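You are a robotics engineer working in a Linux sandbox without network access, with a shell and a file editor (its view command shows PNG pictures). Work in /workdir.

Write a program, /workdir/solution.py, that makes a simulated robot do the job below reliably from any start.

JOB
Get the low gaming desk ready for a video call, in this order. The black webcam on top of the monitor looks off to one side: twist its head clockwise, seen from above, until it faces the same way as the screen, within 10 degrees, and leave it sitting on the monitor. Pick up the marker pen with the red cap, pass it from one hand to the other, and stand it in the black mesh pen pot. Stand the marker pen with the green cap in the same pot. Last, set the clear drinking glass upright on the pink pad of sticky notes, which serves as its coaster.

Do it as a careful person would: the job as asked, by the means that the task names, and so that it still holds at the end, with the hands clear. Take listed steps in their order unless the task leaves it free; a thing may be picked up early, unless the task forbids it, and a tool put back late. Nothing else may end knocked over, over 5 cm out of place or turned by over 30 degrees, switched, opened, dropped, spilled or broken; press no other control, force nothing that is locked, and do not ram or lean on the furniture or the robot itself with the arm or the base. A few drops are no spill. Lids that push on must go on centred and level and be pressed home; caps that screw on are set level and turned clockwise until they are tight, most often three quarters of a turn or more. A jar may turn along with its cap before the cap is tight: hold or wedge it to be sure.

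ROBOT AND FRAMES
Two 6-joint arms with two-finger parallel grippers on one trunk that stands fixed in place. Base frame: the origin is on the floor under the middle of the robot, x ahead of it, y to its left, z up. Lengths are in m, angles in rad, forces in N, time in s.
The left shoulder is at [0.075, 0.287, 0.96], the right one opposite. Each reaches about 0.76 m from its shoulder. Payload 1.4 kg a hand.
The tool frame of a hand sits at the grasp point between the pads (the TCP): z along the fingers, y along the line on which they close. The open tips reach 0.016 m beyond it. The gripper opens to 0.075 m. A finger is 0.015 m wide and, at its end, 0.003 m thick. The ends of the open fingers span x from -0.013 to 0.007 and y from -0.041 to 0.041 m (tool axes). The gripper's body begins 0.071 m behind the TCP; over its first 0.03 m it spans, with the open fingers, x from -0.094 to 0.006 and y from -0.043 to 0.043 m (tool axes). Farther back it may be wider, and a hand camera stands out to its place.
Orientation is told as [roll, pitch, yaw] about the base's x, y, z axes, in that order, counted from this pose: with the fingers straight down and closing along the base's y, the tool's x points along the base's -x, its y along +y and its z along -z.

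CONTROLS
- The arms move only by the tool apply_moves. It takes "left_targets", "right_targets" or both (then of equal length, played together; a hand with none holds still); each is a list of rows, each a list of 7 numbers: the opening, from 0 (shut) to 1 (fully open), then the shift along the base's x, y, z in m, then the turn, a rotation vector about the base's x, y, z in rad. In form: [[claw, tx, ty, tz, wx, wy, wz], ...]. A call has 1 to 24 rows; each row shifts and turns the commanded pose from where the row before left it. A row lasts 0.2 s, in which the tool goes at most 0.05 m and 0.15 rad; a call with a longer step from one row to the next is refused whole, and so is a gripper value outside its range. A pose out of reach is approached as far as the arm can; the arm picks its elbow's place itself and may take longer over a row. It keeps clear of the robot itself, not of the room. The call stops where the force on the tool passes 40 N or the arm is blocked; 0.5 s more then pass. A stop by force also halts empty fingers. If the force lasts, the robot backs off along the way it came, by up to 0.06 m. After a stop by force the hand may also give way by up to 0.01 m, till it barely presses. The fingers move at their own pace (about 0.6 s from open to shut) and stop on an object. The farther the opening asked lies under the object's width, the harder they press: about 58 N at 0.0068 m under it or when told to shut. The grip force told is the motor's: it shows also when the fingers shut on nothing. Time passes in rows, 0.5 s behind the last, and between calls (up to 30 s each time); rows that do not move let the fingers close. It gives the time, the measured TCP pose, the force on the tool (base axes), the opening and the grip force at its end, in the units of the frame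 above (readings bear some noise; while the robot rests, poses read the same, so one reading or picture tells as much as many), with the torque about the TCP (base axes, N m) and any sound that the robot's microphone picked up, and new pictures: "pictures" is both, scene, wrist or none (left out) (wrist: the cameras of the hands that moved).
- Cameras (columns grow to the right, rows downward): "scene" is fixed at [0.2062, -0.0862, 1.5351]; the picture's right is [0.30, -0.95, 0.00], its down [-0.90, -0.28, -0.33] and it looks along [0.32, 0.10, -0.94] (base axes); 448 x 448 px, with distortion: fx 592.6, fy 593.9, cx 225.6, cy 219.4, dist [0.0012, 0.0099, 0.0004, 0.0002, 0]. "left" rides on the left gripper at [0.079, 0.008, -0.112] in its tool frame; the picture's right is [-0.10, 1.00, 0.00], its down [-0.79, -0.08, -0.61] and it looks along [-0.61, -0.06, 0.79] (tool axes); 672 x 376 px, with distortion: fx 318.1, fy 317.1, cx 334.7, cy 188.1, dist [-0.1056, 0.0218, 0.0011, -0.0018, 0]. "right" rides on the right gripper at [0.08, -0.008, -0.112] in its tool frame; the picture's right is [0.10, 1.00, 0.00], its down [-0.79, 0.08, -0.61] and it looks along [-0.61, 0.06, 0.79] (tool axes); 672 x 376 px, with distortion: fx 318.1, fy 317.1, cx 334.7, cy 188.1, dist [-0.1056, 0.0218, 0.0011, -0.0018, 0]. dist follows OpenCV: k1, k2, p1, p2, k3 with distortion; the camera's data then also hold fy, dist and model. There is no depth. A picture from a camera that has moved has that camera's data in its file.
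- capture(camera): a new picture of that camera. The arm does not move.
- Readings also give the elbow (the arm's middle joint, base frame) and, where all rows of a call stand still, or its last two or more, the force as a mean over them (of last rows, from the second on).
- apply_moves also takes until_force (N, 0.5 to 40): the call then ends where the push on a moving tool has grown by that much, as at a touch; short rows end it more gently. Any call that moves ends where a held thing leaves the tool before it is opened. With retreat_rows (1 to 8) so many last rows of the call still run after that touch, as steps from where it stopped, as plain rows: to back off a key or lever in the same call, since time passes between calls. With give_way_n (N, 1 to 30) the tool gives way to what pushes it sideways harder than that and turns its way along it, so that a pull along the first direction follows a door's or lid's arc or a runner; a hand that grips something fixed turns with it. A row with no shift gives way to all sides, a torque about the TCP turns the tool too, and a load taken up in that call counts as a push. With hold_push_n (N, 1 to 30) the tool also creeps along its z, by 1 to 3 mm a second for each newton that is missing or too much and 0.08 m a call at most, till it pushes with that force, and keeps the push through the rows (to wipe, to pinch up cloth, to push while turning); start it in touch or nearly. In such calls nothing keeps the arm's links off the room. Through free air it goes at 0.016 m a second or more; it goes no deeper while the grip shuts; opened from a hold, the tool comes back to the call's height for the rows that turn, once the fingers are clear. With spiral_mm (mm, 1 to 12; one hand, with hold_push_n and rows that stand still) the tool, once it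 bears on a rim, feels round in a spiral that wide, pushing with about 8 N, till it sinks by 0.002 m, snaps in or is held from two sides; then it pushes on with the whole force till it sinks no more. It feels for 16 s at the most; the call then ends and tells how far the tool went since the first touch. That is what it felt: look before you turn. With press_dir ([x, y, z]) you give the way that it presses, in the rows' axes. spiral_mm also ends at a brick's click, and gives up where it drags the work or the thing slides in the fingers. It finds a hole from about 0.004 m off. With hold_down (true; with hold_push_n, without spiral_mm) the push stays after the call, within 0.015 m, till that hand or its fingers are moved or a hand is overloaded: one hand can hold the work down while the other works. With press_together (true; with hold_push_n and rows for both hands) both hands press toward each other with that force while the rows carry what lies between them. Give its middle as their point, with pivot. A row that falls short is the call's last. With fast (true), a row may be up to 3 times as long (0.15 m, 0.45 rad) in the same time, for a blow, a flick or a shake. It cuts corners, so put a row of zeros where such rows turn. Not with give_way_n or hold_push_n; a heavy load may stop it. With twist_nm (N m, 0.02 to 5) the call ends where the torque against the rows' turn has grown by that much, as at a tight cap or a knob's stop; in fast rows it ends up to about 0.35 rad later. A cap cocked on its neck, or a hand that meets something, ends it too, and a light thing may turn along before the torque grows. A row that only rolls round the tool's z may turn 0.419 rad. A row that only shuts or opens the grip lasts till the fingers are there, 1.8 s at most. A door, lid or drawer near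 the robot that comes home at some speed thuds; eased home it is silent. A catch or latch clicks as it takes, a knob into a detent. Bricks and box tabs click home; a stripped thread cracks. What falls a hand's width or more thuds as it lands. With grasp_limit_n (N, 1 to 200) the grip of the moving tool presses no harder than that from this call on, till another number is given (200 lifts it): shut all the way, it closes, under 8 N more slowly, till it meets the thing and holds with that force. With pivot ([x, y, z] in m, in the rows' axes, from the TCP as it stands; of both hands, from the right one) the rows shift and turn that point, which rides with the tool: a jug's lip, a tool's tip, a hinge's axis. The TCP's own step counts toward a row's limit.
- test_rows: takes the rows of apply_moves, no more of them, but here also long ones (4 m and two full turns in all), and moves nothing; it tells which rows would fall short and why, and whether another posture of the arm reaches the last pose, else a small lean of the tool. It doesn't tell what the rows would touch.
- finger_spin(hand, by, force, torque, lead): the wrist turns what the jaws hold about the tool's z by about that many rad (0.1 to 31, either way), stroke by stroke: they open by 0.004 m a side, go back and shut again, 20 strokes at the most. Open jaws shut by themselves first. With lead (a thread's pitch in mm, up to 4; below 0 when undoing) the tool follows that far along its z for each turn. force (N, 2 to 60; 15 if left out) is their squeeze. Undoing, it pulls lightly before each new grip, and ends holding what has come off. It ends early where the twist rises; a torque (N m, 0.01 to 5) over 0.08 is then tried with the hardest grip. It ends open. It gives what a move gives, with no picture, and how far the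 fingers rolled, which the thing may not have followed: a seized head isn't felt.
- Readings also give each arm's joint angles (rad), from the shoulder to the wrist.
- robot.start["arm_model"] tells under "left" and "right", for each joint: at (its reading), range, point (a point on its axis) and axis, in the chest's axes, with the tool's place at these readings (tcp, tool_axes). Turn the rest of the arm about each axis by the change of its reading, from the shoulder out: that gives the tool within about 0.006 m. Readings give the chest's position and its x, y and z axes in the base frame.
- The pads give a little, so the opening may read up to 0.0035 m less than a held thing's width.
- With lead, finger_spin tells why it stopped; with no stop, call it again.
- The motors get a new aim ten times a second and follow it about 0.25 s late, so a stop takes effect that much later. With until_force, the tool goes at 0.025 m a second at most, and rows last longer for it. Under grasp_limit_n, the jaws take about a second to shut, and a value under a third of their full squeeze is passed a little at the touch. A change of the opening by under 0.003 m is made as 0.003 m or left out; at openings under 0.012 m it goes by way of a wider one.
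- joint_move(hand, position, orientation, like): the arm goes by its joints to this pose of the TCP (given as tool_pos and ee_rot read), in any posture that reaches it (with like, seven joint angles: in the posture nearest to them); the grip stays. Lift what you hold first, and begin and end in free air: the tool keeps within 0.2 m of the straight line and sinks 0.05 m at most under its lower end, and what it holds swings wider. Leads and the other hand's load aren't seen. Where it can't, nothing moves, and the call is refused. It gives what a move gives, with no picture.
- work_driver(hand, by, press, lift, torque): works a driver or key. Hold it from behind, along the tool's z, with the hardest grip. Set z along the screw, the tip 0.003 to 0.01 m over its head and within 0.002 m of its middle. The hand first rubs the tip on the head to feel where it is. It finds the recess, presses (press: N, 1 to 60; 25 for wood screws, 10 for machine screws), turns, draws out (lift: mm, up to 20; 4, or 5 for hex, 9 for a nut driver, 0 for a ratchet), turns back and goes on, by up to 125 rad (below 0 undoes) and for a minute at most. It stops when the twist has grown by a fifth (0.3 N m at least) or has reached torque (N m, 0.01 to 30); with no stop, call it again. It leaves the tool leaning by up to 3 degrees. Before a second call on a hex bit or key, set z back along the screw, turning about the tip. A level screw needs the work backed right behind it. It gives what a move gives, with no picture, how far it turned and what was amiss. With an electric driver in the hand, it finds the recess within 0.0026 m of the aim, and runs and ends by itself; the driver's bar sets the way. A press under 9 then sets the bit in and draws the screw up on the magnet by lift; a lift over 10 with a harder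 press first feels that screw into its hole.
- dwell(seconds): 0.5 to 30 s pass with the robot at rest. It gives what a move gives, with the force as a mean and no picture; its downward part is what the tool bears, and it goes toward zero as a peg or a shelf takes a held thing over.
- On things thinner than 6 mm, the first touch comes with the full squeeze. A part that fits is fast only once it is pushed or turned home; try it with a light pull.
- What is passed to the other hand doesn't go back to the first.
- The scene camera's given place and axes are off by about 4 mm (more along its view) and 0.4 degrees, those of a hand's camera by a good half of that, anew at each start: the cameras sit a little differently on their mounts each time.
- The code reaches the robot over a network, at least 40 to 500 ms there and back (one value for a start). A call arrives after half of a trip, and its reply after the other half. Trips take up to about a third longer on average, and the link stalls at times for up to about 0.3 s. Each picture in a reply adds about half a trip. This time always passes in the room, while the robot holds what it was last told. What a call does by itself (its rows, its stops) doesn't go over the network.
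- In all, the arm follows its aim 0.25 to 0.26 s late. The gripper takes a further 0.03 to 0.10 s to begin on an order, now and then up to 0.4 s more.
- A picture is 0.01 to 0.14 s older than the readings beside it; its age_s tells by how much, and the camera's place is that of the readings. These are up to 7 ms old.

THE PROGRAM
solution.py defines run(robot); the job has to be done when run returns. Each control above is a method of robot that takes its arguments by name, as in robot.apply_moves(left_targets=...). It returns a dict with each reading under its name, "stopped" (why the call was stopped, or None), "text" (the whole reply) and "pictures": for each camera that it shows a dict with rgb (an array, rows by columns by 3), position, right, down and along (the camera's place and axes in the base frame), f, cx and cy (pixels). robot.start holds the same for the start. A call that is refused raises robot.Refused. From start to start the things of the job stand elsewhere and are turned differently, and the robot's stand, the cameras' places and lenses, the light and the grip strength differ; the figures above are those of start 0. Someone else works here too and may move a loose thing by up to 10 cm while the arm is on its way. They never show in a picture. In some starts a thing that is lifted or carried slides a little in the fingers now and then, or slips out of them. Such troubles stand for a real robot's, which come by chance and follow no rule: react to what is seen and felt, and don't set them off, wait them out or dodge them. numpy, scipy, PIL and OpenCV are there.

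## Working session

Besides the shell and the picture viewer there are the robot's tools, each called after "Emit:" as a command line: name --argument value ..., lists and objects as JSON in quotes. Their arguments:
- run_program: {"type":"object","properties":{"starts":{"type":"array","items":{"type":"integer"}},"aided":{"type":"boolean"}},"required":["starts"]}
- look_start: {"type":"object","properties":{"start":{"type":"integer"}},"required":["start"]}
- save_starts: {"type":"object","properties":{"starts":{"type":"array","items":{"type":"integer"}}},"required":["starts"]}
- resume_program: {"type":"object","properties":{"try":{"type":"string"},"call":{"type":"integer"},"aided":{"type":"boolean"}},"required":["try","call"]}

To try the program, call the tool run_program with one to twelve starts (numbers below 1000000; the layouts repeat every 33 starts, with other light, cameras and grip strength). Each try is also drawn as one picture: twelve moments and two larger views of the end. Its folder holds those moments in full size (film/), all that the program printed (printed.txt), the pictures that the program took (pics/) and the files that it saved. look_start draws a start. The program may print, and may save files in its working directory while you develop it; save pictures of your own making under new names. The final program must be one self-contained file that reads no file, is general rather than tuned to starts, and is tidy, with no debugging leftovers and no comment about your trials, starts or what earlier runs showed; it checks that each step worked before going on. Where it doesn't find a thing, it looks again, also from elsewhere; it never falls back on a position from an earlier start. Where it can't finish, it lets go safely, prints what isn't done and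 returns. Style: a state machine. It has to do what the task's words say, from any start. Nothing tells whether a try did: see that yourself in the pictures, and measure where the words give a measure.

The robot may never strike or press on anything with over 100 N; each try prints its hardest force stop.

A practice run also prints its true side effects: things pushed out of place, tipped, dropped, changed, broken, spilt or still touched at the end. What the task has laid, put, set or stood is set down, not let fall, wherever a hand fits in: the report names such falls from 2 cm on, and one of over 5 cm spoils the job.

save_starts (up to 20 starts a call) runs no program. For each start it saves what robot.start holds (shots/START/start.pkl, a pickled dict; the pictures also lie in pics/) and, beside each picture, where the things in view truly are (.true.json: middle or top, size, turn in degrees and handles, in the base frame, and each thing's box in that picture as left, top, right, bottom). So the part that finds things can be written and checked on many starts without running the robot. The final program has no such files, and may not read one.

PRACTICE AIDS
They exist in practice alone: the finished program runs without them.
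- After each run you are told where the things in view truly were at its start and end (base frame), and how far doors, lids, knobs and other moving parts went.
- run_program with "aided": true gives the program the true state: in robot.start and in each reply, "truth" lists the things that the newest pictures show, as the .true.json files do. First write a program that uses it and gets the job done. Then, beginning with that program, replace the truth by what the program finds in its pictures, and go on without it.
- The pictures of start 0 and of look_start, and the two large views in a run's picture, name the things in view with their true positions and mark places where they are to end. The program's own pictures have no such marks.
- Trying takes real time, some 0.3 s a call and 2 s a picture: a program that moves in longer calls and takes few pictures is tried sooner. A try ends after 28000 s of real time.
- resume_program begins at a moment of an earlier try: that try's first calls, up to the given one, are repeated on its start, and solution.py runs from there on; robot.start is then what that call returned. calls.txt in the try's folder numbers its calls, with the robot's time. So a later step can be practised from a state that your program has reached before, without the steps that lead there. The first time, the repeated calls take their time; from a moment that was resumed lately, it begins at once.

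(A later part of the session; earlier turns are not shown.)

Emit:
run_program --starts '[2,4,13,5,20,22,8,27]' --aided true

```text
start 2: the program ran to its end; ended at 59 s after 39 calls; force stops 0; side effects: none; picture: runs/005_start2/film.png
truly, at the start (base frame, m): webcam head middle [0.613, 0.096, 0.739], turned to 40.0 degrees (shut -60.0, open 60.0); marker pen middle [0.393, 0.09, 0.409], turned -90.0 degrees; pen pot middle [0.395, -0.037, 0.357], turned 178.0 degrees; marker pen middle [0.417, 0.09, 0.409], turned -90.0 degrees; tumbler middle [0.405, 0.09, 0.354], turned -90.0 degrees; sticky notes middle [0.405, -0.145, 0.313], turned -90.0 degrees; webcam middle [0.619, 0.096, 0.695], turned -90.0 degrees
truly, at the end (base frame, m): webcam head middle [0.613, 0.096, 0.739], turned to 40.0 degrees (shut -60.0, open 60.0); marker pen middle [0.393, 0.09, 0.409], turned -90.0 degrees; pen pot middle [0.395, -0.037, 0.357], turned 178.0 degrees; marker pen middle [0.417, 0.09, 0.409], turned -90.0 degrees; tumbler middle [0.405, 0.09, 0.354], turned -90.0 degrees; sticky notes middle [0.405, -0.145, 0.313], turned -90.0 degrees; webcam middle [0.619, 0.096, 0.695], turned -90.0 degrees; monitor screen middle [0.611, 0.039, 0.524], turned to -0.0 degrees (shut -4.0, open 15.0); headset middle [0.457, 0.303, 0.37], turned -90.0 degrees; headset volume wheel middle [0.404, 0.224, 0.336], turned to 120.0 degrees (shut 0.0, open 240.0); control key middle [0.484, 0.191, 0.332], slid to -0.0 (shut 0.0, open 0.004); menu key middle [0.483, 0.168, 0.332], slid to -0.0 (shut 0.0, open 0.004); alt key middle [0.483, 0.145, 0.332], slid to -0.0 (shut 0.0, open 0.004); shift key middle [0.502, 0.182, 0.333], slid to -0.0 (shut 0.0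, open 0.004); letter z key middle [0.502, 0.151, 0.333], slid to -0.0 (shut 0.0, open 0.004); caps lock key middle [0.521, 0.186, 0.334], slid to -0.0 (shut 0.0, open 0.004)
truly, parts that move: webcam head turns from -60 (shut) to 60 (open) degrees: 40 at the start, 40 to 40 on the way, 40 at the end; monitor screen turns from -4 (shut) to 15 (open) degrees: -0 at the start, -0 to -0 on the way, -0 at the end; function two key slides from 0 (shut) to 4 (open) mm: -0 at the start, -0 to -0 on the way, -0 at the end; function one key slides from 0 (shut) to 4 (open) mm: -0 at the start, -0 to -0 on the way, -0 at the end; function three key slides from 0 (shut) to 4 (open) mm: -0 at the start, -0 to -0 on the way, -0 at the end; three key slides from 0 (shut) to 4 (open) mm: -0 at the start, -0 to -0 on the way, -0 at the end; two key slides from 0 (shut) to 4 (open) mm: -0 at the start, -0 to -0 on the way, -0 at the end; function four key slides from 0 (shut) to 4 (open) mm: -0 at the start, -0 to -0 on the way, -0 at the end
1.2, 0.2, -1.0] T=[-0.02, 0.0, -0.02] w=0.0249 g=0.0 stop=None
step t=33.6 left p=[0.3903 0.1056 0.444 ] err=[-0.7  0.6  0. ] rot=[-0.4  0.3  0.1] F=[2.5, -0.5, -1.5] T=[0.0, 0.04, -0.05] w=0.0249 g=0.0 stop=None
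step t=34.4 left p=[0.3877 0.1058 0.4432] err=[-1.3  0.8 -0.8] rot=[-0.3  0.4  0. ] F=[2.5, 0.2, -2.0] T=[-0.01, 0.0, -0.07] w=0.0249 g=0.0 stop=None
step t=35.2 left p=[0.3833 0.1078 0.4425] err=[-5.7  2.8 -4.5] rot=[-0.1  0.8  0. ] F=[1.4, 0.5, -4.0] T=[-0.05, 0.02, 0.0] w=0.0249 g=0.0 stop=None
step t=36.1 left p=[0.3815 0.1086 0.4445] err=[-7.5  3.6 -5.5] rot=[0. 1. 0.] F=[2.3, 0.8, -4.4] T=[-0.04, 0.05, -0.07] w=0.0249 g=0.0 stop=None
step t=36.9 left p=[0.3811 0.1087 0.4473] err=[-7.9  3.7 -5.7] rot=[ 0.   1.1 -0. ] F=[2.1, 0.1, -4.3] T=[-0.01, 0.08, -0.04] w=0.0249 g=0.1 stop=None
step t=37.7 left p=[0.382  0.1081 0.4508] err=[-7.   3.1 -5.2] rot=[0. 1. 0.] F=[1.8, 0.6, -5.1] T=[0.03, 0.04, -0.01] w=0.0249 g=0.0 stop=None
glassL t=41.2 left p=[0.3612 0.1295 0.4796] err=[-3.8  1.5 -4.4] rot=[ 0.   0.4 -0.2] F=[1.0, 0.3, -3.0] T=[0.04, 0.03, -0.02] w=0.0449 g=0.1 stop=None
awayL t=43.5 left p=[0.3782 0.1999 0.695 ] err=[-6.8 -0.1 -5. ] rot=[0.2 0.7 0. ] F=[-0.9, -0.8, -4.0] T=[0.03, -0.11, 0.01] w=0.0449 g=0.1 stop=None
midR t=45.9 right p=[ 0.3737 -0.138   0.7016] err=[-1.3 -1.   1.6] rot=[0.2 0.1 0.2] F=[-4.2, -2.9, 2.4] T=[0.01, 0.03, 0.03] w=0.0751 g=0.0 stop=None
pot_far t=47.8 right p=[ 0.3462 -0.0605  0.5597] err=[ 0.7961 -0.373   2.3492] rot=[0.2 0.1 0. ] F=[-1.1, -1.7, 4.6] T=[-0.03, 0.07, 0.07] w=0.0186 g=0.1 stop=None
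pot_near t=49.0 right p=[ 0.3725 -0.0452  0.4859] err=[2.298  3.3635 3.7246] rot=[ 0.4 -0.6 -0.2] F=[-4.7, -2.0, 6.6] T=[0.02, 0.0, -0.08] w=0.0186 g=0.1 stop=None
pad_far t=50.8 right p=[ 0.3985 -0.1844  0.4977] err=[-6.5 -1.4 -5.3] rot=[-0.2  1.   0.3] F=[0.0, 0.6, -4.2] T=[-0.03, -0.03, 0.05] w=0.0447 g=0.0 stop=None
pad_near t=52.0 right p=[ 0.408  -0.1813  0.4357] err=[3.  1.7 2.7] rot=[ 0.2 -0.3  0.2] F=[-0.7, 0.0, 2.5] T=[0.05, 0.05, -0.02] w=0.0447 g=0.0 stop=None
up t=53.7 right p=[ 0.374  -0.1253  0.5589] err=[-1.  -0.3 -4.1] rot=[-0.   0.2  0.1] F=[2.0, 0.3, -4.2] T=[0.05, -0.06, 0.05] w=0.0447 g=0.0 stop=None
glassR t=55.8 right p=[0.3569 0.0475 0.4981] err=[1.9 2.5 4.1] rot=[0.7 0.1 0.1] F=[-1.1, -1.4, 2.2] T=[0.05, 0.0, 0.06] w=0.0447 g=0.1 stop=None
awayR t=59.0 right p=[ 0.2985 -0.2491  0.6969] err=[-1.5  0.9 -3.1] rot=[-0.2  0.4 -0. ] F=[0.3, 1.0, -3.6] T=[0.01, -0.08, -0.06] w=0.0447 g=0.1 stop=None

start 4: the program ran to its end; ended at 60 s after 39 calls; force stops 0; side effects: none; picture: runs/005_start4/film.png
truly, at the start (base frame, m): webcam head middle [0.513, -0.004, 0.739], turned to 40.0 degrees (shut -60.0, open 60.0); marker pen middle [0.293, -0.01, 0.409], turned -90.0 degrees; pen pot middle [0.295, -0.14, 0.357], turned -88.0 degrees; marker pen middle [0.317, -0.01, 0.409], turned -90.0 degrees; tumbler middle [0.305, -0.01, 0.354], turned -90.0 degrees; sticky notes middle [0.305, -0.245, 0.313], turned -90.0 degrees; webcam middle [0.519, -0.004, 0.695], turned -90.0 degrees; monitor screen middle [0.511, -0.061, 0.524], turned to -0.0 degrees (shut -4.0, open 15.0)
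truly, at the end (base frame, m): webcam head middle [0.513, -0.004, 0.739], turned to 40.0 degrees (shut -60.0, open 60.0); marker pen middle [0.293, -0.01, 0.409], turned -90.0 degrees; pen pot middle [0.295, -0.14, 0.357], turned -88.0 degrees; marker pen middle [0.317, -0.01, 0.409], turned -90.0 degrees; tumbler middle [0.305, -0.01, 0.354], turned -90.0 degrees; sticky notes middle [0.305, -0.245, 0.313], turned -90.0 degrees; webcam middle [0.519, -0.004, 0.695], turned -90.0 degrees
truly, parts that move: webcam head turns from -60 (shut) to 60 (open) degrees: 40 at the start, 40 to 40 on the way, 40 at the end; monitor screen turns from -4 (shut) to 15 (open) degrees: -0 at the start, -0 to -0 on the way, -0 at the end; function two key slides from 0 (shut) to 4 (open) mm: -0 at the start, -0 to -0 on the way, -0 at the end; function three key slides from 0 (shut) to 4 (open) mm: -0 at the start, -0 to -0 on the way, -0 at the end; function one key slides from 0 (shut) to 4 (open) mm: -0 at the start, -0 to -0 on the way, -0 at the end; function four key slides from 0 (shut) to 4 (open) mm: -0 at the start, -0 to -0 on the way, -0 at the end; three key slides from 0 (shut) to 4 (open) mm: -0 at the start, -0 to -0 on the way, -0 at the end; four key slides from 0 (shut) to 4 (open) mm: -0 at the start, -0 to -0 on the way, -0 at the end
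=[ 27.3  88.4 134.6] rot=[-17.  -11.2 -29.5] F=[2.0, 1.8, 1.7] T=[-0.06, 0.07, -0.08] w=0.025 g=0.0 stop=None
step t=36.5 left p=[0.316  0.0928 0.5789] err=[ 27.   87.8 134.9] rot=[-17.  -11.3 -29.4] F=[0.8, 1.0, 1.5] T=[-0.05, 0.02, -0.04] w=0.025 g=0.1 stop=None
step t=37.4 left p=[0.3136 0.0939 0.5786] err=[ 24.6  88.9 131.6] rot=[-16.9 -11.  -29.4] F=[1.4, 0.8, -0.6] T=[-0.04, 0.02, -0.03] w=0.025 g=0.2 stop=None
step t=38.3 left p=[0.3101 0.0951 0.5786] err=[ 21.1  90.1 128.6] rot=[-16.9 -10.5 -29.4] F=[0.8, 0.7, -3.1] T=[-0.06, -0.05, -0.04] w=0.025 g=0.0 stop=None
step t=39.2 left p=[0.3121 0.0938 0.5824] err=[ 23.1  88.8 129.4] rot=[-17.  -10.8 -29.5] F=[0.8, 0.4, -4.3] T=[-0.1, -0.07, -0.05] w=0.025 g=0.0 stop=None
step t=40.2 left p=[0.3123 0.0941 0.5849] err=[ 23.3  89.1 128.9] rot=[-16.9 -10.8 -29.4] F=[0.2, 0.7, -3.8] T=[-0.11, 0.01, -0.02] w=0.025 g=0.2 stop=None
glassL t=42.3 left p=[0.311  0.1011 0.6032] err=[ 46.   73.1 119.2] rot=[  6.8 -20.5 -81.5] F=[4.3, 0.2, 2.0] T=[0.02, 0.03, 0.0] w=0.0449 g=0.1 stop=None
awayL t=45.1 left p=[0.3199 0.2726 0.8121] err=[ 34.9  72.6 112.1] rot=[-27.7 -11.  -78.6] F=[-0.1, -1.1, -2.4] T=[-0.04, -0.04, 0.07] w=0.0449 g=0.0 stop=None
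midR t=47.0 right p=[ 0.2812 -0.2534  0.7254] err=[  6.2 -13.4  25.4] rot=[-0.2  1.1 -3.1] F=[1.3, -1.8, 2.2] T=[-0.01, 0.02, 0.03] w=0.075 g=0.1 stop=None
pot_far t=48.4 right p=[ 0.281  -0.2534  0.7253] err=[ 35.5961 -90.273  167.9492] rot=[-3.8 10.5 -8. ] F=[-0.5, -0.2, 2.9] T=[-0.02, 0.03, -0.04] w=0.0191 g=0.1 stop=None
pot_near t=49.8 right p=[ 0.3044 -0.2412  0.6512] err=[ 34.198  -89.6365 169.0246] rot=[-3.7 10.8 -8. ] F=[-1.4, -1.6, 4.3] T=[-0.01, 0.07, 0.06] w=0.0191 g=0.0 stop=None
pad_far t=51.9 right p=[ 0.3339 -0.372   0.6657] err=[ 28.9 -89.  162.7] rot=[ 1.4 12.2 -7.8] F=[-2.3, 0.0, -1.5] T=[-0.03, -0.09, -0.01] w=0.0451 g=0.1 stop=None
pad_near t=53.3 right p=[ 0.3377 -0.3732  0.602 ] err=[ 32.7 -90.2 169. ] rot=[ 1.3 11.5 -7.8] F=[-1.3, 0.6, 3.2] T=[-0.01, 0.06, 0.03] w=0.0451 g=0.1 stop=None
up t=55.1 right p=[ 0.3102 -0.315   0.7271] err=[ 35.2 -90.  164.1] rot=[ 1.8 11.4 -7.6] F=[0.1, -1.5, -3.5] T=[0.01, -0.07, 0.07] w=0.0451 g=0.0 stop=None
glassR t=57.2 right p=[ 0.2873 -0.1448  0.663 ] err=[ 32.3 -89.8 169. ] rot=[ 1.5 11.8 -7.7] F=[1.4, -0.8, 0.9] T=[0.01, 0.09, 0.09] w=0.0451 g=0.0 stop=None
awayR t=60.0 right p=[ 0.3337 -0.3387  0.8672] err=[ 33.7 -88.7 167.2] rot=[-0.6 11.  -7.8] F=[-3.4, 0.6, 0.0] T=[0.02, -0.06, -0.04] w=0.0451 g=0.2 stop=None

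start 13: the program ran to its end; ended at 68 s after 39 calls; force stops 0; side effects: none; picture: runs/005_start13/film.png
truly, at the start (base frame, m): webcam head middle [0.513, -0.004, 0.739], turned to 40.0 degrees (shut -60.0, open 60.0); marker pen middle [0.293, -0.01, 0.409], turned -90.0 degrees; pen pot middle [0.302, -0.15, 0.357], turned -90.0 degrees; marker pen middle [0.317, -0.01, 0.409], turned -90.0 degrees; tumbler middle [0.305, -0.01, 0.354], turned -90.0 degrees; sticky notes middle [0.305, -0.245, 0.313], turned -90.0 degrees; webcam middle [0.519, -0.004, 0.695], turned -90.0 degrees; extension lead plug middle [0.259, 0.436, 0.76], turned -6.0 degrees
truly, at the end (base frame, m): webcam head middle [0.513, -0.004, 0.739], turned to 40.0 degrees (shut -60.0, open 60.0); marker pen middle [0.293, -0.01, 0.409], turned -90.0 degrees; pen pot middle [0.302, -0.15, 0.357], turned -90.0 degrees; marker pen middle [0.317, -0.01, 0.409], turned -90.0 degrees; tumbler middle [0.305, -0.01, 0.354], turned -90.0 degrees; sticky notes middle [0.305, -0.245, 0.313], turned -90.0 degrees; extension lead plug middle [0.259, 0.436, 0.76], turned -6.0 degrees; webcam middle [0.519, -0.004, 0.695], turned -90.0 degrees; monitor screen middle [0.511, -0.061, 0.524], turned to -0.0 degrees (shut -4.0, open 15.0); decimal key middle [0.377, -0.251, 0.332], slid to -0.0 (shut 0.0, open 0.004); keypad zero key middle [0.377, -0.232, 0.332], slid to -0.0 (shut 0.0, open 0.004); keypad enter key middle [0.386, -0.269, 0.333], slid to -0.0 (shut 0.0, open 0.004); forward arrow key middle [0.378, -0.209, 0.332], slid to -0.0 (shut 0.0, open 0.004); keypad three key middle [0.396, -0.251, 0.333], slid to -0.0 (shut 0.0, open 0.004); keypad two key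 middle [0.396, -0.232, 0.333], slid to -0.0 (shut 0.0, open 0.004); down arrow key middle [0.378, -0.19, 0.332], slid to -0.0 (shut 0.0, open 0.004)
truly, parts that move: webcam head turns from -60 (shut) to 60 (open) degrees: 40 at the start, 40 to 40 on the way, 40 at the end; monitor screen turns from -4 (shut) to 15 (open) degrees: -0 at the start, -0 to -0 on the way, -0 at the end; function one key slides from 0 (shut) to 4 (open) mm: -0 at the start, -0 to -0 on the way, -0 at the end; one key slides from 0 (shut) to 4 (open) mm: -0 at the start, -0 to -0 on the way, -0 at the end; escape key slides from 0 (shut) to 4 (open) mm: -0 at the start, -0 to -0 on the way, -0 at the end; accent key slides from 0 (shut) to 4 (open) mm: -0 at the start, -0 to -0 on the way, -0 at the end; tab key slides from 0 (shut) to 4 (open) mm: -0 at the start, -0 to -0 on the way, -0 at the end; caps lock key slides from 0 (shut) to 4 (open) mm: -0 at the start, -0 to -0 on the way, -0 at the end
=40.2 left p=[0.3203 0.0933 0.5803] err=[ 29.3  88.3 136.3] rot=[-17.2 -11.3 -29.5] F=[1.4, 1.2, 0.6] T=[-0.02, 0.03, -0.04] w=0.0252 g=0.0 stop=None
step t=41.3 left p=[0.3193 0.0938 0.58  ] err=[ 30.3  88.8 136. ] rot=[-17.2 -11.3 -29.5] F=[1.8, 0.7, 1.3] T=[-0.03, 0.01, -0.05] w=0.0252 g=0.1 stop=None
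step t=42.4 left p=[0.3148 0.0947 0.5799] err=[ 25.8  89.7 132.9] rot=[-17.1 -11.  -29.4] F=[1.8, 0.6, -0.4] T=[-0.05, 0.02, -0.06] w=0.0252 g=0.0 stop=None
step t=43.5 left p=[0.3126 0.0955 0.5801] err=[ 23.6  90.5 130.1] rot=[-17.1 -10.6 -29.4] F=[1.9, 1.3, -4.9] T=[-0.06, 0.02, -0.08] w=0.0252 g=0.0 stop=None
step t=44.5 left p=[0.3136 0.0951 0.583 ] err=[ 24.6  90.1 130. ] rot=[-17.1 -10.8 -29.5] F=[1.2, -0.5, -3.7] T=[-0.08, -0.06, -0.06] w=0.0252 g=0.1 stop=None
step t=45.6 left p=[0.3145 0.0949 0.5867] err=[ 25.5  89.9 130.7] rot=[-17.1 -11.  -29.4] F=[1.1, 0.0, -3.4] T=[-0.07, -0.07, -0.03] w=0.0252 g=0.0 stop=None
glassL t=47.9 left p=[0.3071 0.1028 0.6034] err=[ 42.1  74.8 119.4] rot=[  6.7 -19.9 -80.5] F=[1.1, 0.6, 1.8] T=[0.0, 0.06, -0.02] w=0.0451 g=0.0 stop=None
awayL t=51.0 left p=[0.322  0.273  0.8153] err=[ 37.   73.  115.3] rot=[-27.6 -10.9 -77.4] F=[2.6, 0.4, -2.6] T=[-0.08, -0.04, 0.09] w=0.0451 g=0.0 stop=None
midR t=53.0 right p=[ 0.2851 -0.2532  0.7009] err=[ 3.1 -3.2  0.9] rot=[ 0.1 -0.7 -0.5] F=[2.7, -1.9, -0.5] T=[0.03, 0.05, 0.01] w=0.075 g=0.0 stop=None
pot_far t=55.2 right p=[ 0.2542 -0.1724  0.5579] err=[1.7961 0.727  0.5492] rot=[ 0.4 -0.1 -0.1] F=[1.8, 0.3, 2.7] T=[-0.01, 0.05, 0.05] w=0.0183 g=0.1 stop=None
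pot_near t=56.9 right p=[ 0.2811 -0.159   0.4833] err=[3.898  2.5635 1.1246] rot=[ 0.4 -0.4  0. ] F=[-0.3, 0.8, 3.3] T=[0.05, -0.07, -0.1] w=0.0183 g=0.1 stop=None
pad_far t=58.9 right p=[ 0.3018 -0.283   0.5014] err=[-3.2  0.  -1.6] rot=[-0.3  0.6  0.3] F=[-1.4, 1.1, -5.1] T=[-0.03, -0.03, 0.03] w=0.0454 g=0.0 stop=None
pad_near t=60.6 right p=[ 0.3096 -0.282   0.4364] err=[4.6 1.  3.4] rot=[-0.2 -0.5  0.2] F=[0.8, 1.2, 4.5] T=[-0.02, 0.0, 0.01] w=0.0454 g=0.0 stop=None
up t=62.6 right p=[ 0.2749 -0.2249  0.5605] err=[-0.1  0.1 -2.5] rot=[0.  0.2 0. ] F=[-0.4, -2.3, -3.9] T=[0.07, -0.04, 0.04] w=0.0454 g=0.0 stop=None
glassR t=64.9 right p=[ 0.2564 -0.0523  0.4965] err=[1.4 2.7 2.5] rot=[0.7 0.3 0.1] F=[0.9, -0.7, 2.5] T=[0.07, 0.01, 0.07] w=0.0454 g=0.1 stop=None
awayR t=68.0 right p=[ 0.2966 -0.2494  0.6976] err=[-3.4  0.6 -2.4] rot=[-0.4  0.3  0.2] F=[-0.5, 0.3, -2.8] T=[-0.02, -0.06, -0.07] w=0.0454 g=0.0 stop=None

start 5: the program ran to its end; ended at 58 s after 39 calls; force stops 0; side effects: none; picture: runs/005_start5/film.png
truly, at the start (base frame, m): webcam head middle [0.563, 0.096, 0.739], turned to 40.0 degrees (shut -60.0, open 60.0); marker pen middle [0.343, 0.09, 0.409], turned -90.0 degrees; pen pot middle [0.341, -0.035, 0.357], turned 95.0 degrees; marker pen middle [0.367, 0.09, 0.409], turned -90.0 degrees; tumbler middle [0.355, 0.09, 0.354], turned -90.0 degrees; sticky notes middle [0.355, -0.145, 0.313], turned -90.0 degrees; webcam middle [0.569, 0.096, 0.695], turned -90.0 degrees; extension lead plug middle [0.309, 0.536, 0.76], turned -6.0 degrees
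truly, at the end (base frame, m): webcam head middle [0.563, 0.096, 0.739], turned to 40.0 degrees (shut -60.0, open 60.0); marker pen middle [0.343, 0.09, 0.409], turned -90.0 degrees; pen pot middle [0.341, -0.035, 0.357], turned 95.0 degrees; marker pen middle [0.367, 0.09, 0.409], turned -90.0 degrees; tumbler middle [0.355, 0.09, 0.354], turned -90.0 degrees; sticky notes middle [0.355, -0.145, 0.313], turned -90.0 degrees; webcam middle [0.569, 0.096, 0.695], turned -90.0 degrees; monitor screen middle [0.561, 0.039, 0.524], turned to -0.0 degrees (shut -4.0, open 15.0); headset middle [0.407, 0.303, 0.37], turned -90.0 degrees; headset volume wheel middle [0.354, 0.224, 0.336], turned to 120.0 degrees (shut 0.0, open 240.0); control key middle [0.434, 0.191, 0.332], slid to -0.0 (shut 0.0, open 0.004); menu key middle [0.433, 0.168, 0.332], slid to -0.0 (shut 0.0, open 0.004); alt key middle [0.433, 0.145, 0.332], slid to -0.0 (shut 0.0, open 0.004); shift key middle [0.452, 0.182, 0.333], slid to -0.0 (shut 0.0, open 0.004); letter z key middle [0.452, 0.151, 0.333], slid to -0.0 (shut 0.0, open 0.004); caps lock key middle [0.471, 0.186, 0.334], slid to -0.0 (shut 0.0, open 0.004)
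truly, parts that move: webcam head turns from -60 (shut) to 60 (open) degrees: 40 at the start, 40 to 40 on the way, 40 at the end; monitor screen turns from -4 (shut) to 15 (open) degrees: -0 at the start, -0 to -0 on the way, -0 at the end; function two key slides from 0 (shut) to 4 (open) mm: -0 at the start, -0 to -0 on the way, -0 at the end; function one key slides from 0 (shut) to 4 (open) mm: -0 at the start, -0 to -0 on the way, -0 at the end; function three key slides from 0 (shut) to 4 (open) mm: -0 at the start, -0 to -0 on the way, -0 at the end; three key slides from 0 (shut) to 4 (open) mm: -0 at the start, -0 to -0 on the way, -0 at the end; function four key slides from 0 (shut) to 4 (open) mm: -0 at the start, -0 to -0 on the way, -0 at the end; two key slides from 0 (shut) to 4 (open) mm: -0 at the start, -0 to -0 on the way, -0 at the end
 -0.1] T=[-0.05, 0.05, -0.06] w=0.025 g=0.0 stop=None
step t=32.7 left p=[0.3442 0.1031 0.4469] err=[ 3.2 -1.9  2.9] rot=[-0.2 -0.2 -0.1] F=[2.3, 0.3, 2.4] T=[0.04, 0.09, -0.08] w=0.025 g=0.0 stop=None
step t=33.5 left p=[0.3414 0.1032 0.4467] err=[ 2.4 -1.8  2.7] rot=[-0.2 -0.1 -0.2] F=[1.0, 0.5, 0.2] T=[-0.03, 0.08, -0.07] w=0.025 g=0.1 stop=None
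step t=34.4 left p=[0.3365 0.1075 0.4462] err=[-2.5  2.5 -0.8] rot=[ 0.1  0.5 -0. ] F=[0.8, -0.2, 0.7] T=[0.03, 0.05, 0.05] w=0.025 g=0.1 stop=None
step t=35.3 left p=[0.3325 0.1088 0.4464] err=[-6.5  3.8 -3.6] rot=[ 0.3  0.7 -0.1] F=[2.2, -0.5, -2.8] T=[-0.03, 0.05, -0.02] w=0.025 g=0.0 stop=None
step t=36.1 left p=[0.3334 0.1081 0.4494] err=[-5.6  3.1 -3.6] rot=[ 0.2  0.6 -0.1] F=[1.0, -0.4, -2.9] T=[0.01, 0.02, 0.01] w=0.025 g=0.2 stop=None
step t=36.9 left p=[0.3325 0.1088 0.4515] err=[-6.5  3.8 -4.5] rot=[ 0.3  0.7 -0.1] F=[1.0, -0.4, -3.4] T=[-0.02, 0.02, -0.05] w=0.025 g=0.1 stop=None
glassL t=40.3 left p=[0.3123 0.1299 0.4812] err=[-2.7  1.9 -2.8] rot=[ 0.   0.5 -0.3] F=[-0.8, 0.4, -4.6] T=[-0.01, -0.06, -0.07] w=0.045 g=0.1 stop=None
awayL t=42.6 left p=[0.3296 0.2009 0.6959] err=[-5.4  0.9 -4.1] rot=[0.5 0.6 0. ] F=[2.6, -2.3, -4.6] T=[0.01, -0.06, 0.05] w=0.045 g=0.2 stop=None
midR t=45.0 right p=[ 0.319  -0.136   0.7015] err=[-2.  -1.   1.5] rot=[0.3 0.3 0.3] F=[-1.3, -1.4, 2.5] T=[-0.02, 0.05, 0.04] w=0.075 g=0.0 stop=None
pot_far t=46.8 right p=[ 0.2917 -0.0577  0.5599] err=[0.2961 0.427  2.5492] rot=[-0.   0.3  0.1] F=[1.0, -1.0, 4.8] T=[-0.04, 0.15, 0.08] w=0.0187 g=0.0 stop=None
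pot_near t=48.0 right p=[ 0.3182 -0.0421  0.4856] err=[1.998  4.4635 3.4246] rot=[ 0.4 -0.7 -0.1] F=[-2.1, -1.3, 3.9] T=[0.08, -0.05, -0.05] w=0.0187 g=0.1 stop=None
pad_far t=49.7 right p=[ 0.3477 -0.1851  0.4986] err=[-7.3 -2.1 -4.4] rot=[-0.3  1.3  0.3] F=[0.2, -0.4, -3.0] T=[-0.03, 0.04, 0.0] w=0.0447 g=0.1 stop=None
pad_near t=51.0 right p=[ 0.3588 -0.181   0.4357] err=[3.8 2.  2.7] rot=[ 0.5 -0.4  0.2] F=[-0.7, 0.0, 4.4] T=[0.01, -0.03, -0.06] w=0.0447 g=0.1 stop=None
up t=52.6 right p=[ 0.3248 -0.1254  0.5604] err=[-0.2 -0.4 -2.6] rot=[0.4 0.3 0.3] F=[0.5, -0.4, -3.4] T=[0.1, -0.05, 0.08] w=0.0447 g=0.0 stop=None
glassR t=54.6 right p=[0.3068 0.0487 0.498 ] err=[1.8 3.7 4. ] rot=[ 0.8 -0.   0.4] F=[-2.1, -4.1, 5.4] T=[0.09, 0.04, 0.09] w=0.0447 g=0.0 stop=None
awayR t=57.6 right p=[ 0.3013 -0.2501  0.6971] err=[ 1.3 -0.1 -2.9] rot=[-0.3 -0.  -0.2] F=[1.3, 1.1, -2.4] T=[0.01, -0.07, -0.07] w=0.0447 g=0.0 stop=None

start 20: the program ran to its end; ended at 71 s after 39 calls; force stops 0; side effects: none; picture: runs/005_start20/film.png
truly, at the start (base frame, m): webcam head middle [0.513, 0.046, 0.739], turned to 40.0 degrees (shut -60.0, open 60.0); marker pen middle [0.293, 0.04, 0.409], turned -90.0 degrees; pen pot middle [0.302, -0.1, 0.357], turned -90.0 degrees; marker pen middle [0.317, 0.04, 0.409], turned -90.0 degrees; tumbler middle [0.305, 0.04, 0.354], turned -90.0 degrees; sticky notes middle [0.305, -0.195, 0.313], turned -90.0 degrees; webcam middle [0.519, 0.046, 0.695], turned -90.0 degrees
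truly, at the end (base frame, m): webcam head middle [0.513, 0.046, 0.739], turned to 40.0 degrees (shut -60.0, open 60.0); marker pen middle [0.293, 0.04, 0.409], turned -90.0 degrees; pen pot middle [0.302, -0.1, 0.357], turned -90.0 degrees; marker pen middle [0.317, 0.04, 0.409], turned -90.0 degrees; tumbler middle [0.305, 0.04, 0.354], turned -90.0 degrees; sticky notes middle [0.305, -0.195, 0.313], turned -90.0 degrees; webcam middle [0.519, 0.046, 0.695], turned -90.0 degrees; monitor screen middle [0.511, -0.011, 0.524], turned to -0.0 degrees (shut -4.0, open 15.0); keypad enter key middle [0.386, -0.219, 0.333], slid to -0.0 (shut 0.0, open 0.004); decimal key middle [0.377, -0.201, 0.332], slid to -0.0 (shut 0.0, open 0.004); keypad zero key middle [0.377, -0.182, 0.332], slid to -0.0 (shut 0.0, open 0.004); keypad three key middle [0.396, -0.201, 0.333], slid to -0.0 (shut 0.0, open 0.004); main mouse button middle [0.414, -0.281, 0.334], slid to -0.0 (shut 0.0, open 0.001); keypad two key middle [0.396, -0.182, 0.333], slid to -0.0 (shut 0.0, open 0.004); scroll wheel middle [0.414, -0.297, 0.334], turned to -0.0 degrees (shut 0.0, open 360.0); mouse middle [0.379, -0.292, 0.329], turned -99.0 degrees
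truly, parts that move: webcam head turns from -60 (shut) to 60 (open) degrees: 40 at the start, 40 to 40 on the way, 40 at the end; monitor screen turns from -4 (shut) to 15 (open) degrees: -0 at the start, -0 to -0 on the way, -0 at the end; function two key slides from 0 (shut) to 4 (open) mm: -0 at the start, -0 to -0 on the way, -0 at the end; function one key slides from 0 (shut) to 4 (open) mm: -0 at the start, -0 to -0 on the way, -0 at the end; function three key slides from 0 (shut) to 4 (open) mm: -0 at the start, -0 to -0 on the way, -0 at the end; three key slides from 0 (shut) to 4 (open) mm: -0 at the start, -0 to -0 on the way, -0 at the end; two key slides from 0 (shut) to 4 (open) mm: -0 at the start, -0 to -0 on the way, -0 at the end; function four key slides from 0 (shut) to 4 (open) mm: -0 at the start, -0 to -0 on the way, -0 at the end
9 left p=[0.3202 0.1447 0.5782] err=[ 29.2  89.7 134.2] rot=[-16.3 -11.3 -28.9] F=[1.9, 1.5, 1.6] T=[-0.04, 0.03, -0.03] w=0.0249 g=0.0 stop=None
step t=43.0 left p=[0.3178 0.1441 0.5782] err=[ 28.8  89.1 134.2] rot=[-16.3 -11.2 -28.9] F=[1.6, 1.4, 2.6] T=[-0.02, 0.07, -0.06] w=0.0249 g=0.1 stop=None
step t=44.1 left p=[0.3154 0.1445 0.5783] err=[ 26.4  89.5 131.3] rot=[-16.2 -11.  -28.9] F=[-0.1, 0.2, -1.4] T=[-0.02, 0.0, -0.02] w=0.0249 g=0.0 stop=None
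step t=45.3 left p=[0.3125 0.1456 0.5782] err=[ 23.5  90.6 128.2] rot=[-16.3 -10.5 -28.8] F=[0.0, 1.3, -3.6] T=[-0.01, -0.04, -0.04] w=0.0249 g=0.1 stop=None
step t=46.5 left p=[0.3127 0.145  0.5823] err=[ 23.7  90.  129.3] rot=[-16.3 -10.6 -28.8] F=[1.3, 0.2, -3.9] T=[0.0, -0.05, 0.01] w=0.0249 g=0.1 stop=None
step t=47.6 left p=[0.3127 0.1453 0.5842] err=[ 23.7  90.3 128.2] rot=[-16.2 -10.6 -28.9] F=[0.3, 0.9, -2.9] T=[-0.01, 0.02, -0.01] w=0.0249 g=0.0 stop=None
glassL t=49.9 left p=[0.3078 0.1529 0.6009] err=[ 42.8  74.9 116.9] rot=[  6.7 -19.6 -80.9] F=[0.6, 0.7, 1.4] T=[-0.01, 0.02, -0.02] w=0.0449 g=0.1 stop=None
awayL t=52.9 left p=[0.3227 0.2722 0.8126] err=[ 37.7  72.2 112.6] rot=[-27.4 -10.2 -77.7] F=[-2.1, -0.7, -1.3] T=[-0.07, -0.02, 0.03] w=0.0449 g=0.0 stop=None
midR t=55.2 right p=[ 0.2832 -0.2008  0.7004] err=[ 1.2 -0.8  0.4] rot=[ 0.3 -0.1  0.2] F=[-2.0, -2.2, 3.3] T=[0.04, 0.05, 0.04] w=0.075 g=0.1 stop=None
pot_far t=57.5 right p=[ 0.2531 -0.1219  0.5581] err=[0.6961 1.227  0.7492] rot=[-0.1  0.1  0.1] F=[1.4, -0.2, 4.4] T=[-0.03, 0.08, 0.09] w=0.0184 g=0.0 stop=None
pot_near t=59.2 right p=[ 0.2789 -0.1066  0.4846] err=[1.698  4.9635 2.4246] rot=[ 0.3 -0.7 -0. ] F=[-0.8, 1.4, 3.5] T=[0.08, -0.06, -0.04] w=0.0184 g=0.0 stop=None
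pad_far t=61.4 right p=[ 0.3002 -0.2323  0.5   ] err=[-4.8  0.7 -3. ] rot=[-0.3  0.8  0.3] F=[-0.7, 0.6, -2.9] T=[-0.07, 0.04, -0.03] w=0.0454 g=0.1 stop=None
pad_near t=63.1 right p=[ 0.3084 -0.2306  0.4357] err=[3.4 2.4 2.7] rot=[ 0.1 -0.6  0. ] F=[-0.9, 1.8, 2.6] T=[0.0, -0.07, -0.04] w=0.0454 g=0.0 stop=None
up t=65.3 right p=[ 0.2737 -0.175   0.5621] err=[-1.3  0.  -0.9] rot=[0.1 0.4 0.2] F=[-0.1, -2.5, -5.0] T=[0.08, -0.03, 0.12] w=0.0454 g=0.0 stop=None
glassR t=67.6 right p=[ 0.2561 -0.0023  0.4975] err=[1.1 2.7 3.5] rot=[0.8 0.2 0. ] F=[0.3, -1.7, 4.2] T=[0.08, -0.01, 0.08] w=0.0454 g=0.1 stop=None
awayR t=70.9 right p=[ 0.2952 -0.2503  0.6959] err=[-4.8 -0.3 -4.1] rot=[-0.6  0.7 -0.2] F=[1.5, 1.1, -4.6] T=[-0.06, -0.04, -0.05] w=0.0454 g=0.2 stop=None

start 22: the program ran to its end; ended at 59 s after 39 calls; force stops 0; side effects: none; picture: runs/005_start22/film.png
truly, at the start (base frame, m): webcam head middle [0.563, 0.046, 0.739], turned to 40.0 degrees (shut -60.0, open 60.0); marker pen middle [0.343, 0.04, 0.409], turned -90.0 degrees; pen pot middle [0.352, -0.1, 0.357], turned -90.0 degrees; marker pen middle [0.367, 0.04, 0.409], turned -90.0 degrees; tumbler middle [0.355, 0.04, 0.354], turned -90.0 degrees; sticky notes middle [0.355, -0.195, 0.313], turned -90.0 degrees; webcam middle [0.569, 0.046, 0.695], turned -90.0 degrees; extension lead plug middle [0.309, 0.486, 0.76], turned -6.0 degrees
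truly, at the end (base frame, m): webcam head middle [0.563, 0.046, 0.739], turned to 40.0 degrees (shut -60.0, open 60.0); marker pen middle [0.343, 0.04, 0.409], turned -90.0 degrees; pen pot middle [0.352, -0.1, 0.357], turned -90.0 degrees; marker pen middle [0.367, 0.04, 0.409], turned -90.0 degrees; tumbler middle [0.355, 0.04, 0.354], turned -90.0 degrees; sticky notes middle [0.355, -0.195, 0.313], turned -90.0 degrees; webcam middle [0.569, 0.046, 0.695], turned -90.0 degrees; headset middle [0.407, 0.253, 0.37], turned -90.0 degrees; monitor screen middle [0.561, -0.011, 0.524], turned to -0.0 degrees (shut -4.0, open 15.0); headset volume wheel middle [0.354, 0.174, 0.336], turned to 120.0 degrees (shut 0.0, open 240.0); control key middle [0.434, 0.141, 0.332], slid to -0.0 (shut 0.0, open 0.004); menu key middle [0.433, 0.118, 0.332], slid to -0.0 (shut 0.0, open 0.004); shift key middle [0.452, 0.132, 0.333], slid to -0.0 (shut 0.0, open 0.004); decimal key middle [0.427, -0.201, 0.332], slid to -0.0 (shut 0.0, open 0.004); keypad enter key middle [0.436, -0.219, 0.333], slid to -0.0 (shut 0.0, open 0.004); keypad zero key middle [0.427, -0.182, 0.332], slid to -0.0 (shut 0.0, open 0.004)
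truly, parts that move: webcam head turns from -60 (shut) to 60 (open) degrees: 40 at the start, 40 to 40 on the way, 40 at the end; monitor screen turns from -4 (shut) to 15 (open) degrees: -0 at the start, -0 to -0 on the way, -0 at the end; function one key slides from 0 (shut) to 4 (open) mm: -0 at the start, -0 to -0 on the way, -0 at the end; three key slides from 0 (shut) to 4 (open) mm: -0 at the start, -0 to -0 on the way, -0 at the end; two key slides from 0 (shut) to 4 (open) mm: -0 at the start, -0 to -0 on the way, -0 at the end; four key slides from 0 (shut) to 4 (open) mm: -0 at the start, -0 to -0 on the way, -0 at the end; one key slides from 0 (shut) to 4 (open) mm: -0 at the start, -0 to -0 on the way, -0 at the end; five key slides from 0 (shut) to 4 (open) mm: -0 at the start, -0 to -0 on the way, -0 at the end
0.03, 0.04, -0.04] w=0.0247 g=0.0 stop=None
step t=34.0 left p=[0.3428 0.0531 0.4455] err=[ 1.8 -1.9  1.5] rot=[-0.4  0.1 -0.2] F=[2.1, -0.6, -0.5] T=[-0.01, 0.05, -0.04] w=0.0247 g=0.0 stop=None
step t=34.8 left p=[0.3407 0.0535 0.445 ] err=[ 1.7 -1.5  1. ] rot=[-0.4  0.1 -0.2] F=[1.2, 0.3, -0.2] T=[0.03, 0.07, -0.04] w=0.0247 g=0.0 stop=None
step t=35.6 left p=[0.3355 0.0575 0.444 ] err=[-3.5  2.5 -3. ] rot=[ 0.   0.7 -0.2] F=[0.0, 0.6, 0.6] T=[-0.07, 0.0, -0.06] w=0.0247 g=0.1 stop=None
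step t=36.4 left p=[0.3329 0.0597 0.4447] err=[-6.1  4.7 -5.3] rot=[ 0.2  0.9 -0.2] F=[1.7, -1.1, -4.5] T=[-0.02, 0.01, -0.03] w=0.0247 g=0.1 stop=None
step t=37.2 left p=[0.3329 0.0591 0.4477] err=[-6.1  4.1 -5.3] rot=[ 0.2  0.9 -0.2] F=[1.1, 0.0, -3.2] T=[0.01, -0.01, -0.05] w=0.0247 g=0.1 stop=None
step t=38.0 left p=[0.3322 0.0592 0.4509] err=[-6.8  4.2 -5.1] rot=[ 0.2  1.  -0.2] F=[1.2, -0.5, -5.3] T=[0.0, 0.06, -0.02] w=0.0247 g=0.0 stop=None
glassL t=41.5 left p=[0.3112 0.0809 0.4792] err=[-3.8  2.9 -4.8] rot=[ 0.1  0.7 -0.3] F=[1.7, 0.7, -2.8] T=[-0.03, 0.09, -0.08] w=0.0446 g=0.0 stop=None
awayL t=43.9 left p=[0.3282 0.2018 0.6957] err=[-6.8  1.8 -4.3] rot=[ 0.4  0.8 -0.1] F=[-0.2, -2.0, -3.8] T=[0.05, -0.05, 0.08] w=0.0446 g=0.0 stop=None
midR t=45.9 right p=[ 0.3335 -0.2     0.7027] err=[1.5 0.  2.7] rot=[ 0.3  0.1 -0.2] F=[0.8, 0.3, 0.7] T=[-0.08, 0.06, -0.07] w=0.0749 g=0.1 stop=None
pot_far t=47.8 right p=[ 0.305  -0.122   0.5589] err=[2.5961 1.127  1.5492] rot=[ 0.2 -0.   0.2] F=[0.6, -1.1, 4.2] T=[-0.03, 0.1, 0.02] w=0.0187 g=0.0 stop=None
pot_near t=49.0 right p=[ 0.3318 -0.1077  0.4861] err=[4.598  3.8635 3.9246] rot=[ 0.5 -0.8 -0. ] F=[-1.2, -0.2, 4.1] T=[0.06, -0.05, -0.04] w=0.0187 g=0.0 stop=None
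pad_far t=50.7 right p=[ 0.3509 -0.2328  0.5   ] err=[-4.1  0.2 -3. ] rot=[0.1 0.8 0.6] F=[0.1, 1.2, -1.7] T=[-0.03, 0.01, -0.04] w=0.0449 g=0.0 stop=None
pad_near t=52.0 right p=[ 0.3603 -0.2312  0.4356] err=[5.3 1.8 2.6] rot=[ 0.3 -0.5  0.3] F=[-0.1, -0.1, 3.2] T=[0.02, -0.06, 0.05] w=0.0449 g=0.1 stop=None
up t=53.7 right p=[ 0.3243 -0.1767  0.5591] err=[-0.7 -1.7 -3.9] rot=[0.2 0.4 0.2] F=[0.1, -1.5, -4.7] T=[0.06, -0.07, 0.01] w=0.0449 g=0.0 stop=None
glassR t=55.7 right p=[ 0.3088 -0.0013  0.4984] err=[3.8 3.7 4.4] rot=[0.7 0.  0.2] F=[-0.6, -2.7, 5.4] T=[0.07, 0.04, 0.1] w=0.0449 g=0.2 stop=None
awayR t=58.5 right p=[ 0.2989 -0.2491  0.6974] err=[-1.1  0.9 -2.6] rot=[-0.3  0.  -0.2] F=[2.3, 1.6, -3.9] T=[-0.03, -0.07, -0.05] w=0.0449 g=0.1 stop=None

start 8: the program ran to its end; ended at 65 s after 39 calls; force stops 0; side effects: none; picture: runs/005_start8/film.png
truly, at the start (base frame, m): webcam head middle [0.513, -0.004, 0.739], turned to 40.0 degrees (shut -60.0, open 60.0); marker pen middle [0.293, -0.01, 0.409], turned -90.0 degrees; pen pot middle [0.302, -0.15, 0.357], turned -90.0 degrees; marker pen middle [0.317, -0.01, 0.409], turned -90.0 degrees; tumbler middle [0.305, -0.01, 0.354], turned -90.0 degrees; sticky notes middle [0.305, -0.245, 0.313], turned -90.0 degrees; webcam middle [0.519, -0.004, 0.695], turned -90.0 degrees
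truly, at the end (base frame, m): webcam head middle [0.513, -0.004, 0.739], turned to 40.0 degrees (shut -60.0, open 60.0); marker pen middle [0.293, -0.01, 0.409], turned -90.0 degrees; pen pot middle [0.302, -0.15, 0.357], turned -90.0 degrees; marker pen middle [0.317, -0.01, 0.409], turned -90.0 degrees; tumbler middle [0.305, -0.01, 0.354], turned -90.0 degrees; sticky notes middle [0.305, -0.245, 0.313], turned -90.0 degrees; webcam middle [0.519, -0.004, 0.695], turned -90.0 degrees; monitor screen middle [0.511, -0.06, 0.524], turned to -0.0 degrees (shut -4.0, open 15.0); decimal key middle [0.377, -0.25, 0.332], slid to -0.0 (shut 0.0, open 0.004); keypad zero key middle [0.377, -0.232, 0.332], slid to -0.0 (shut 0.0, open 0.004); keypad enter key middle [0.386, -0.269, 0.333], slid to -0.0 (shut 0.0, open 0.004); forward arrow key middle [0.378, -0.209, 0.332], slid to -0.0 (shut 0.0, open 0.004); keypad three key middle [0.396, -0.251, 0.333], slid to -0.0 (shut 0.0, open 0.004); keypad two key middle [0.396, -0.232, 0.333], slid to -0.0 (shut 0.0, open 0.004); down arrow key middle [0.378, -0.19, 0.332], slid to -0.0 (shut 0.0, open 0.004); keypad one key middle [0.396, -0.214, 0.333], slid to -0.0 (shut 0.0, open 0.004)
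truly, parts that move: webcam head turns from -60 (shut) to 60 (open) degrees: 40 at the start, 40 to 40 on the way, 40 at the end; monitor screen turns from -4 (shut) to 15 (open) degrees: -0 at the start, -0 to -0 on the way, -0 at the end; function two key slides from 0 (shut) to 4 (open) mm: -0 at the start, -0 to -0 on the way, -0 at the end; function one key slides from 0 (shut) to 4 (open) mm: -0 at the start, -0 to -0 on the way, -0 at the end; function three key slides from 0 (shut) to 4 (open) mm: -0 at the start, -0 to -0 on the way, -0 at the end; three key slides from 0 (shut) to 4 (open) mm: -0 at the start, -0 to -0 on the way, -0 at the end; two key slides from 0 (shut) to 4 (open) mm: -0 at the start, -0 to -0 on the way, -0 at the end; function four key slides from 0 (shut) to 4 (open) mm: -0 at the start, -0 to -0 on the way, -0 at the end
0 left p=[0.3204 0.0939 0.5797] err=[ 29.4  88.9 135.7] rot=[-17.  -11.2 -29.2] F=[0.5, 0.8, 1.6] T=[0.01, 0.07, -0.05] w=0.0244 g=0.2 stop=None
step t=39.0 left p=[0.3179 0.093  0.5798] err=[ 28.9  88.  135.8] rot=[-17.  -11.3 -29.3] F=[1.2, 0.1, 2.1] T=[0.01, 0.05, -0.05] w=0.0244 g=0.1 stop=None
step t=40.0 left p=[0.3143 0.0949 0.5797] err=[ 25.3  89.9 132.7] rot=[-17.  -11.  -29.2] F=[1.1, 0.5, -2.4] T=[-0.01, 0.03, -0.02] w=0.0244 g=0.0 stop=None
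step t=41.0 left p=[0.3124 0.0962 0.58  ] err=[ 23.4  91.2 130. ] rot=[-16.9 -10.6 -29.1] F=[-0.2, -0.9, -5.2] T=[-0.05, -0.05, 0.01] w=0.0244 g=0.0 stop=None
step t=42.0 left p=[0.3126 0.0955 0.583 ] err=[ 23.6  90.5 130. ] rot=[-17.  -10.8 -29.1] F=[0.2, 0.3, -3.8] T=[-0.04, -0.04, -0.02] w=0.0244 g=0.1 stop=None
step t=43.0 left p=[0.313  0.0954 0.5857] err=[ 24.   90.4 129.7] rot=[-17.  -10.8 -29.1] F=[-0.2, 0.9, -3.6] T=[-0.04, -0.03, 0.01] w=0.0244 g=0.2 stop=None
glassL t=45.2 left p=[0.3085 0.1029 0.603 ] err=[ 43.5  74.9 119. ] rot=[  6.9 -20.1 -81. ] F=[1.7, 0.2, 1.1] T=[0.04, 0.09, -0.03] w=0.0452 g=0.0 stop=None
awayL t=48.2 left p=[0.3224 0.2734 0.815 ] err=[ 37.4  73.4 115. ] rot=[-27.4 -11.  -77.9] F=[-2.8, -1.1, -1.2] T=[-0.03, -0.09, -0.01] w=0.0452 g=0.1 stop=None
midR t=50.2 right p=[ 0.2852 -0.2504  0.7022] err=[ 3.2 -0.4  2.2] rot=[ 0.2 -0.5 -0.5] F=[-0.8, -1.2, 3.0] T=[0.01, 0.04, 0.0] w=0.0751 g=0.0 stop=None
pot_far t=52.4 right p=[ 0.2547 -0.1719  0.5593] err=[2.2961 1.227  1.9492] rot=[ 0.4 -0.   0.1] F=[-0.3, -1.9, 1.0] T=[0.09, -0.03, 0.01] w=0.0191 g=0.0 stop=None
pot_near t=54.0 right p=[ 0.2814 -0.158   0.4842] err=[4.198  3.5635 2.0246] rot=[ 0.4 -0.6 -0. ] F=[-0.2, 0.5, 2.7] T=[0.04, 0.0, 0.02] w=0.0191 g=0.1 stop=None
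pad_far t=56.0 right p=[ 0.3002 -0.2833  0.4999] err=[-4.8 -0.3 -3.1] rot=[-0.3  0.9 -0.2] F=[-0.4, 1.0, -2.2] T=[-0.02, -0.01, 0.02] w=0.0449 g=0.0 stop=None
pad_near t=57.5 right p=[ 0.3096 -0.2826  0.435 ] err=[4.6 0.4 2. ] rot=[-0.  -0.7 -0.1] F=[0.1, 0.4, 2.3] T=[-0.04, 0.04, -0.02] w=0.0449 g=0.1 stop=None
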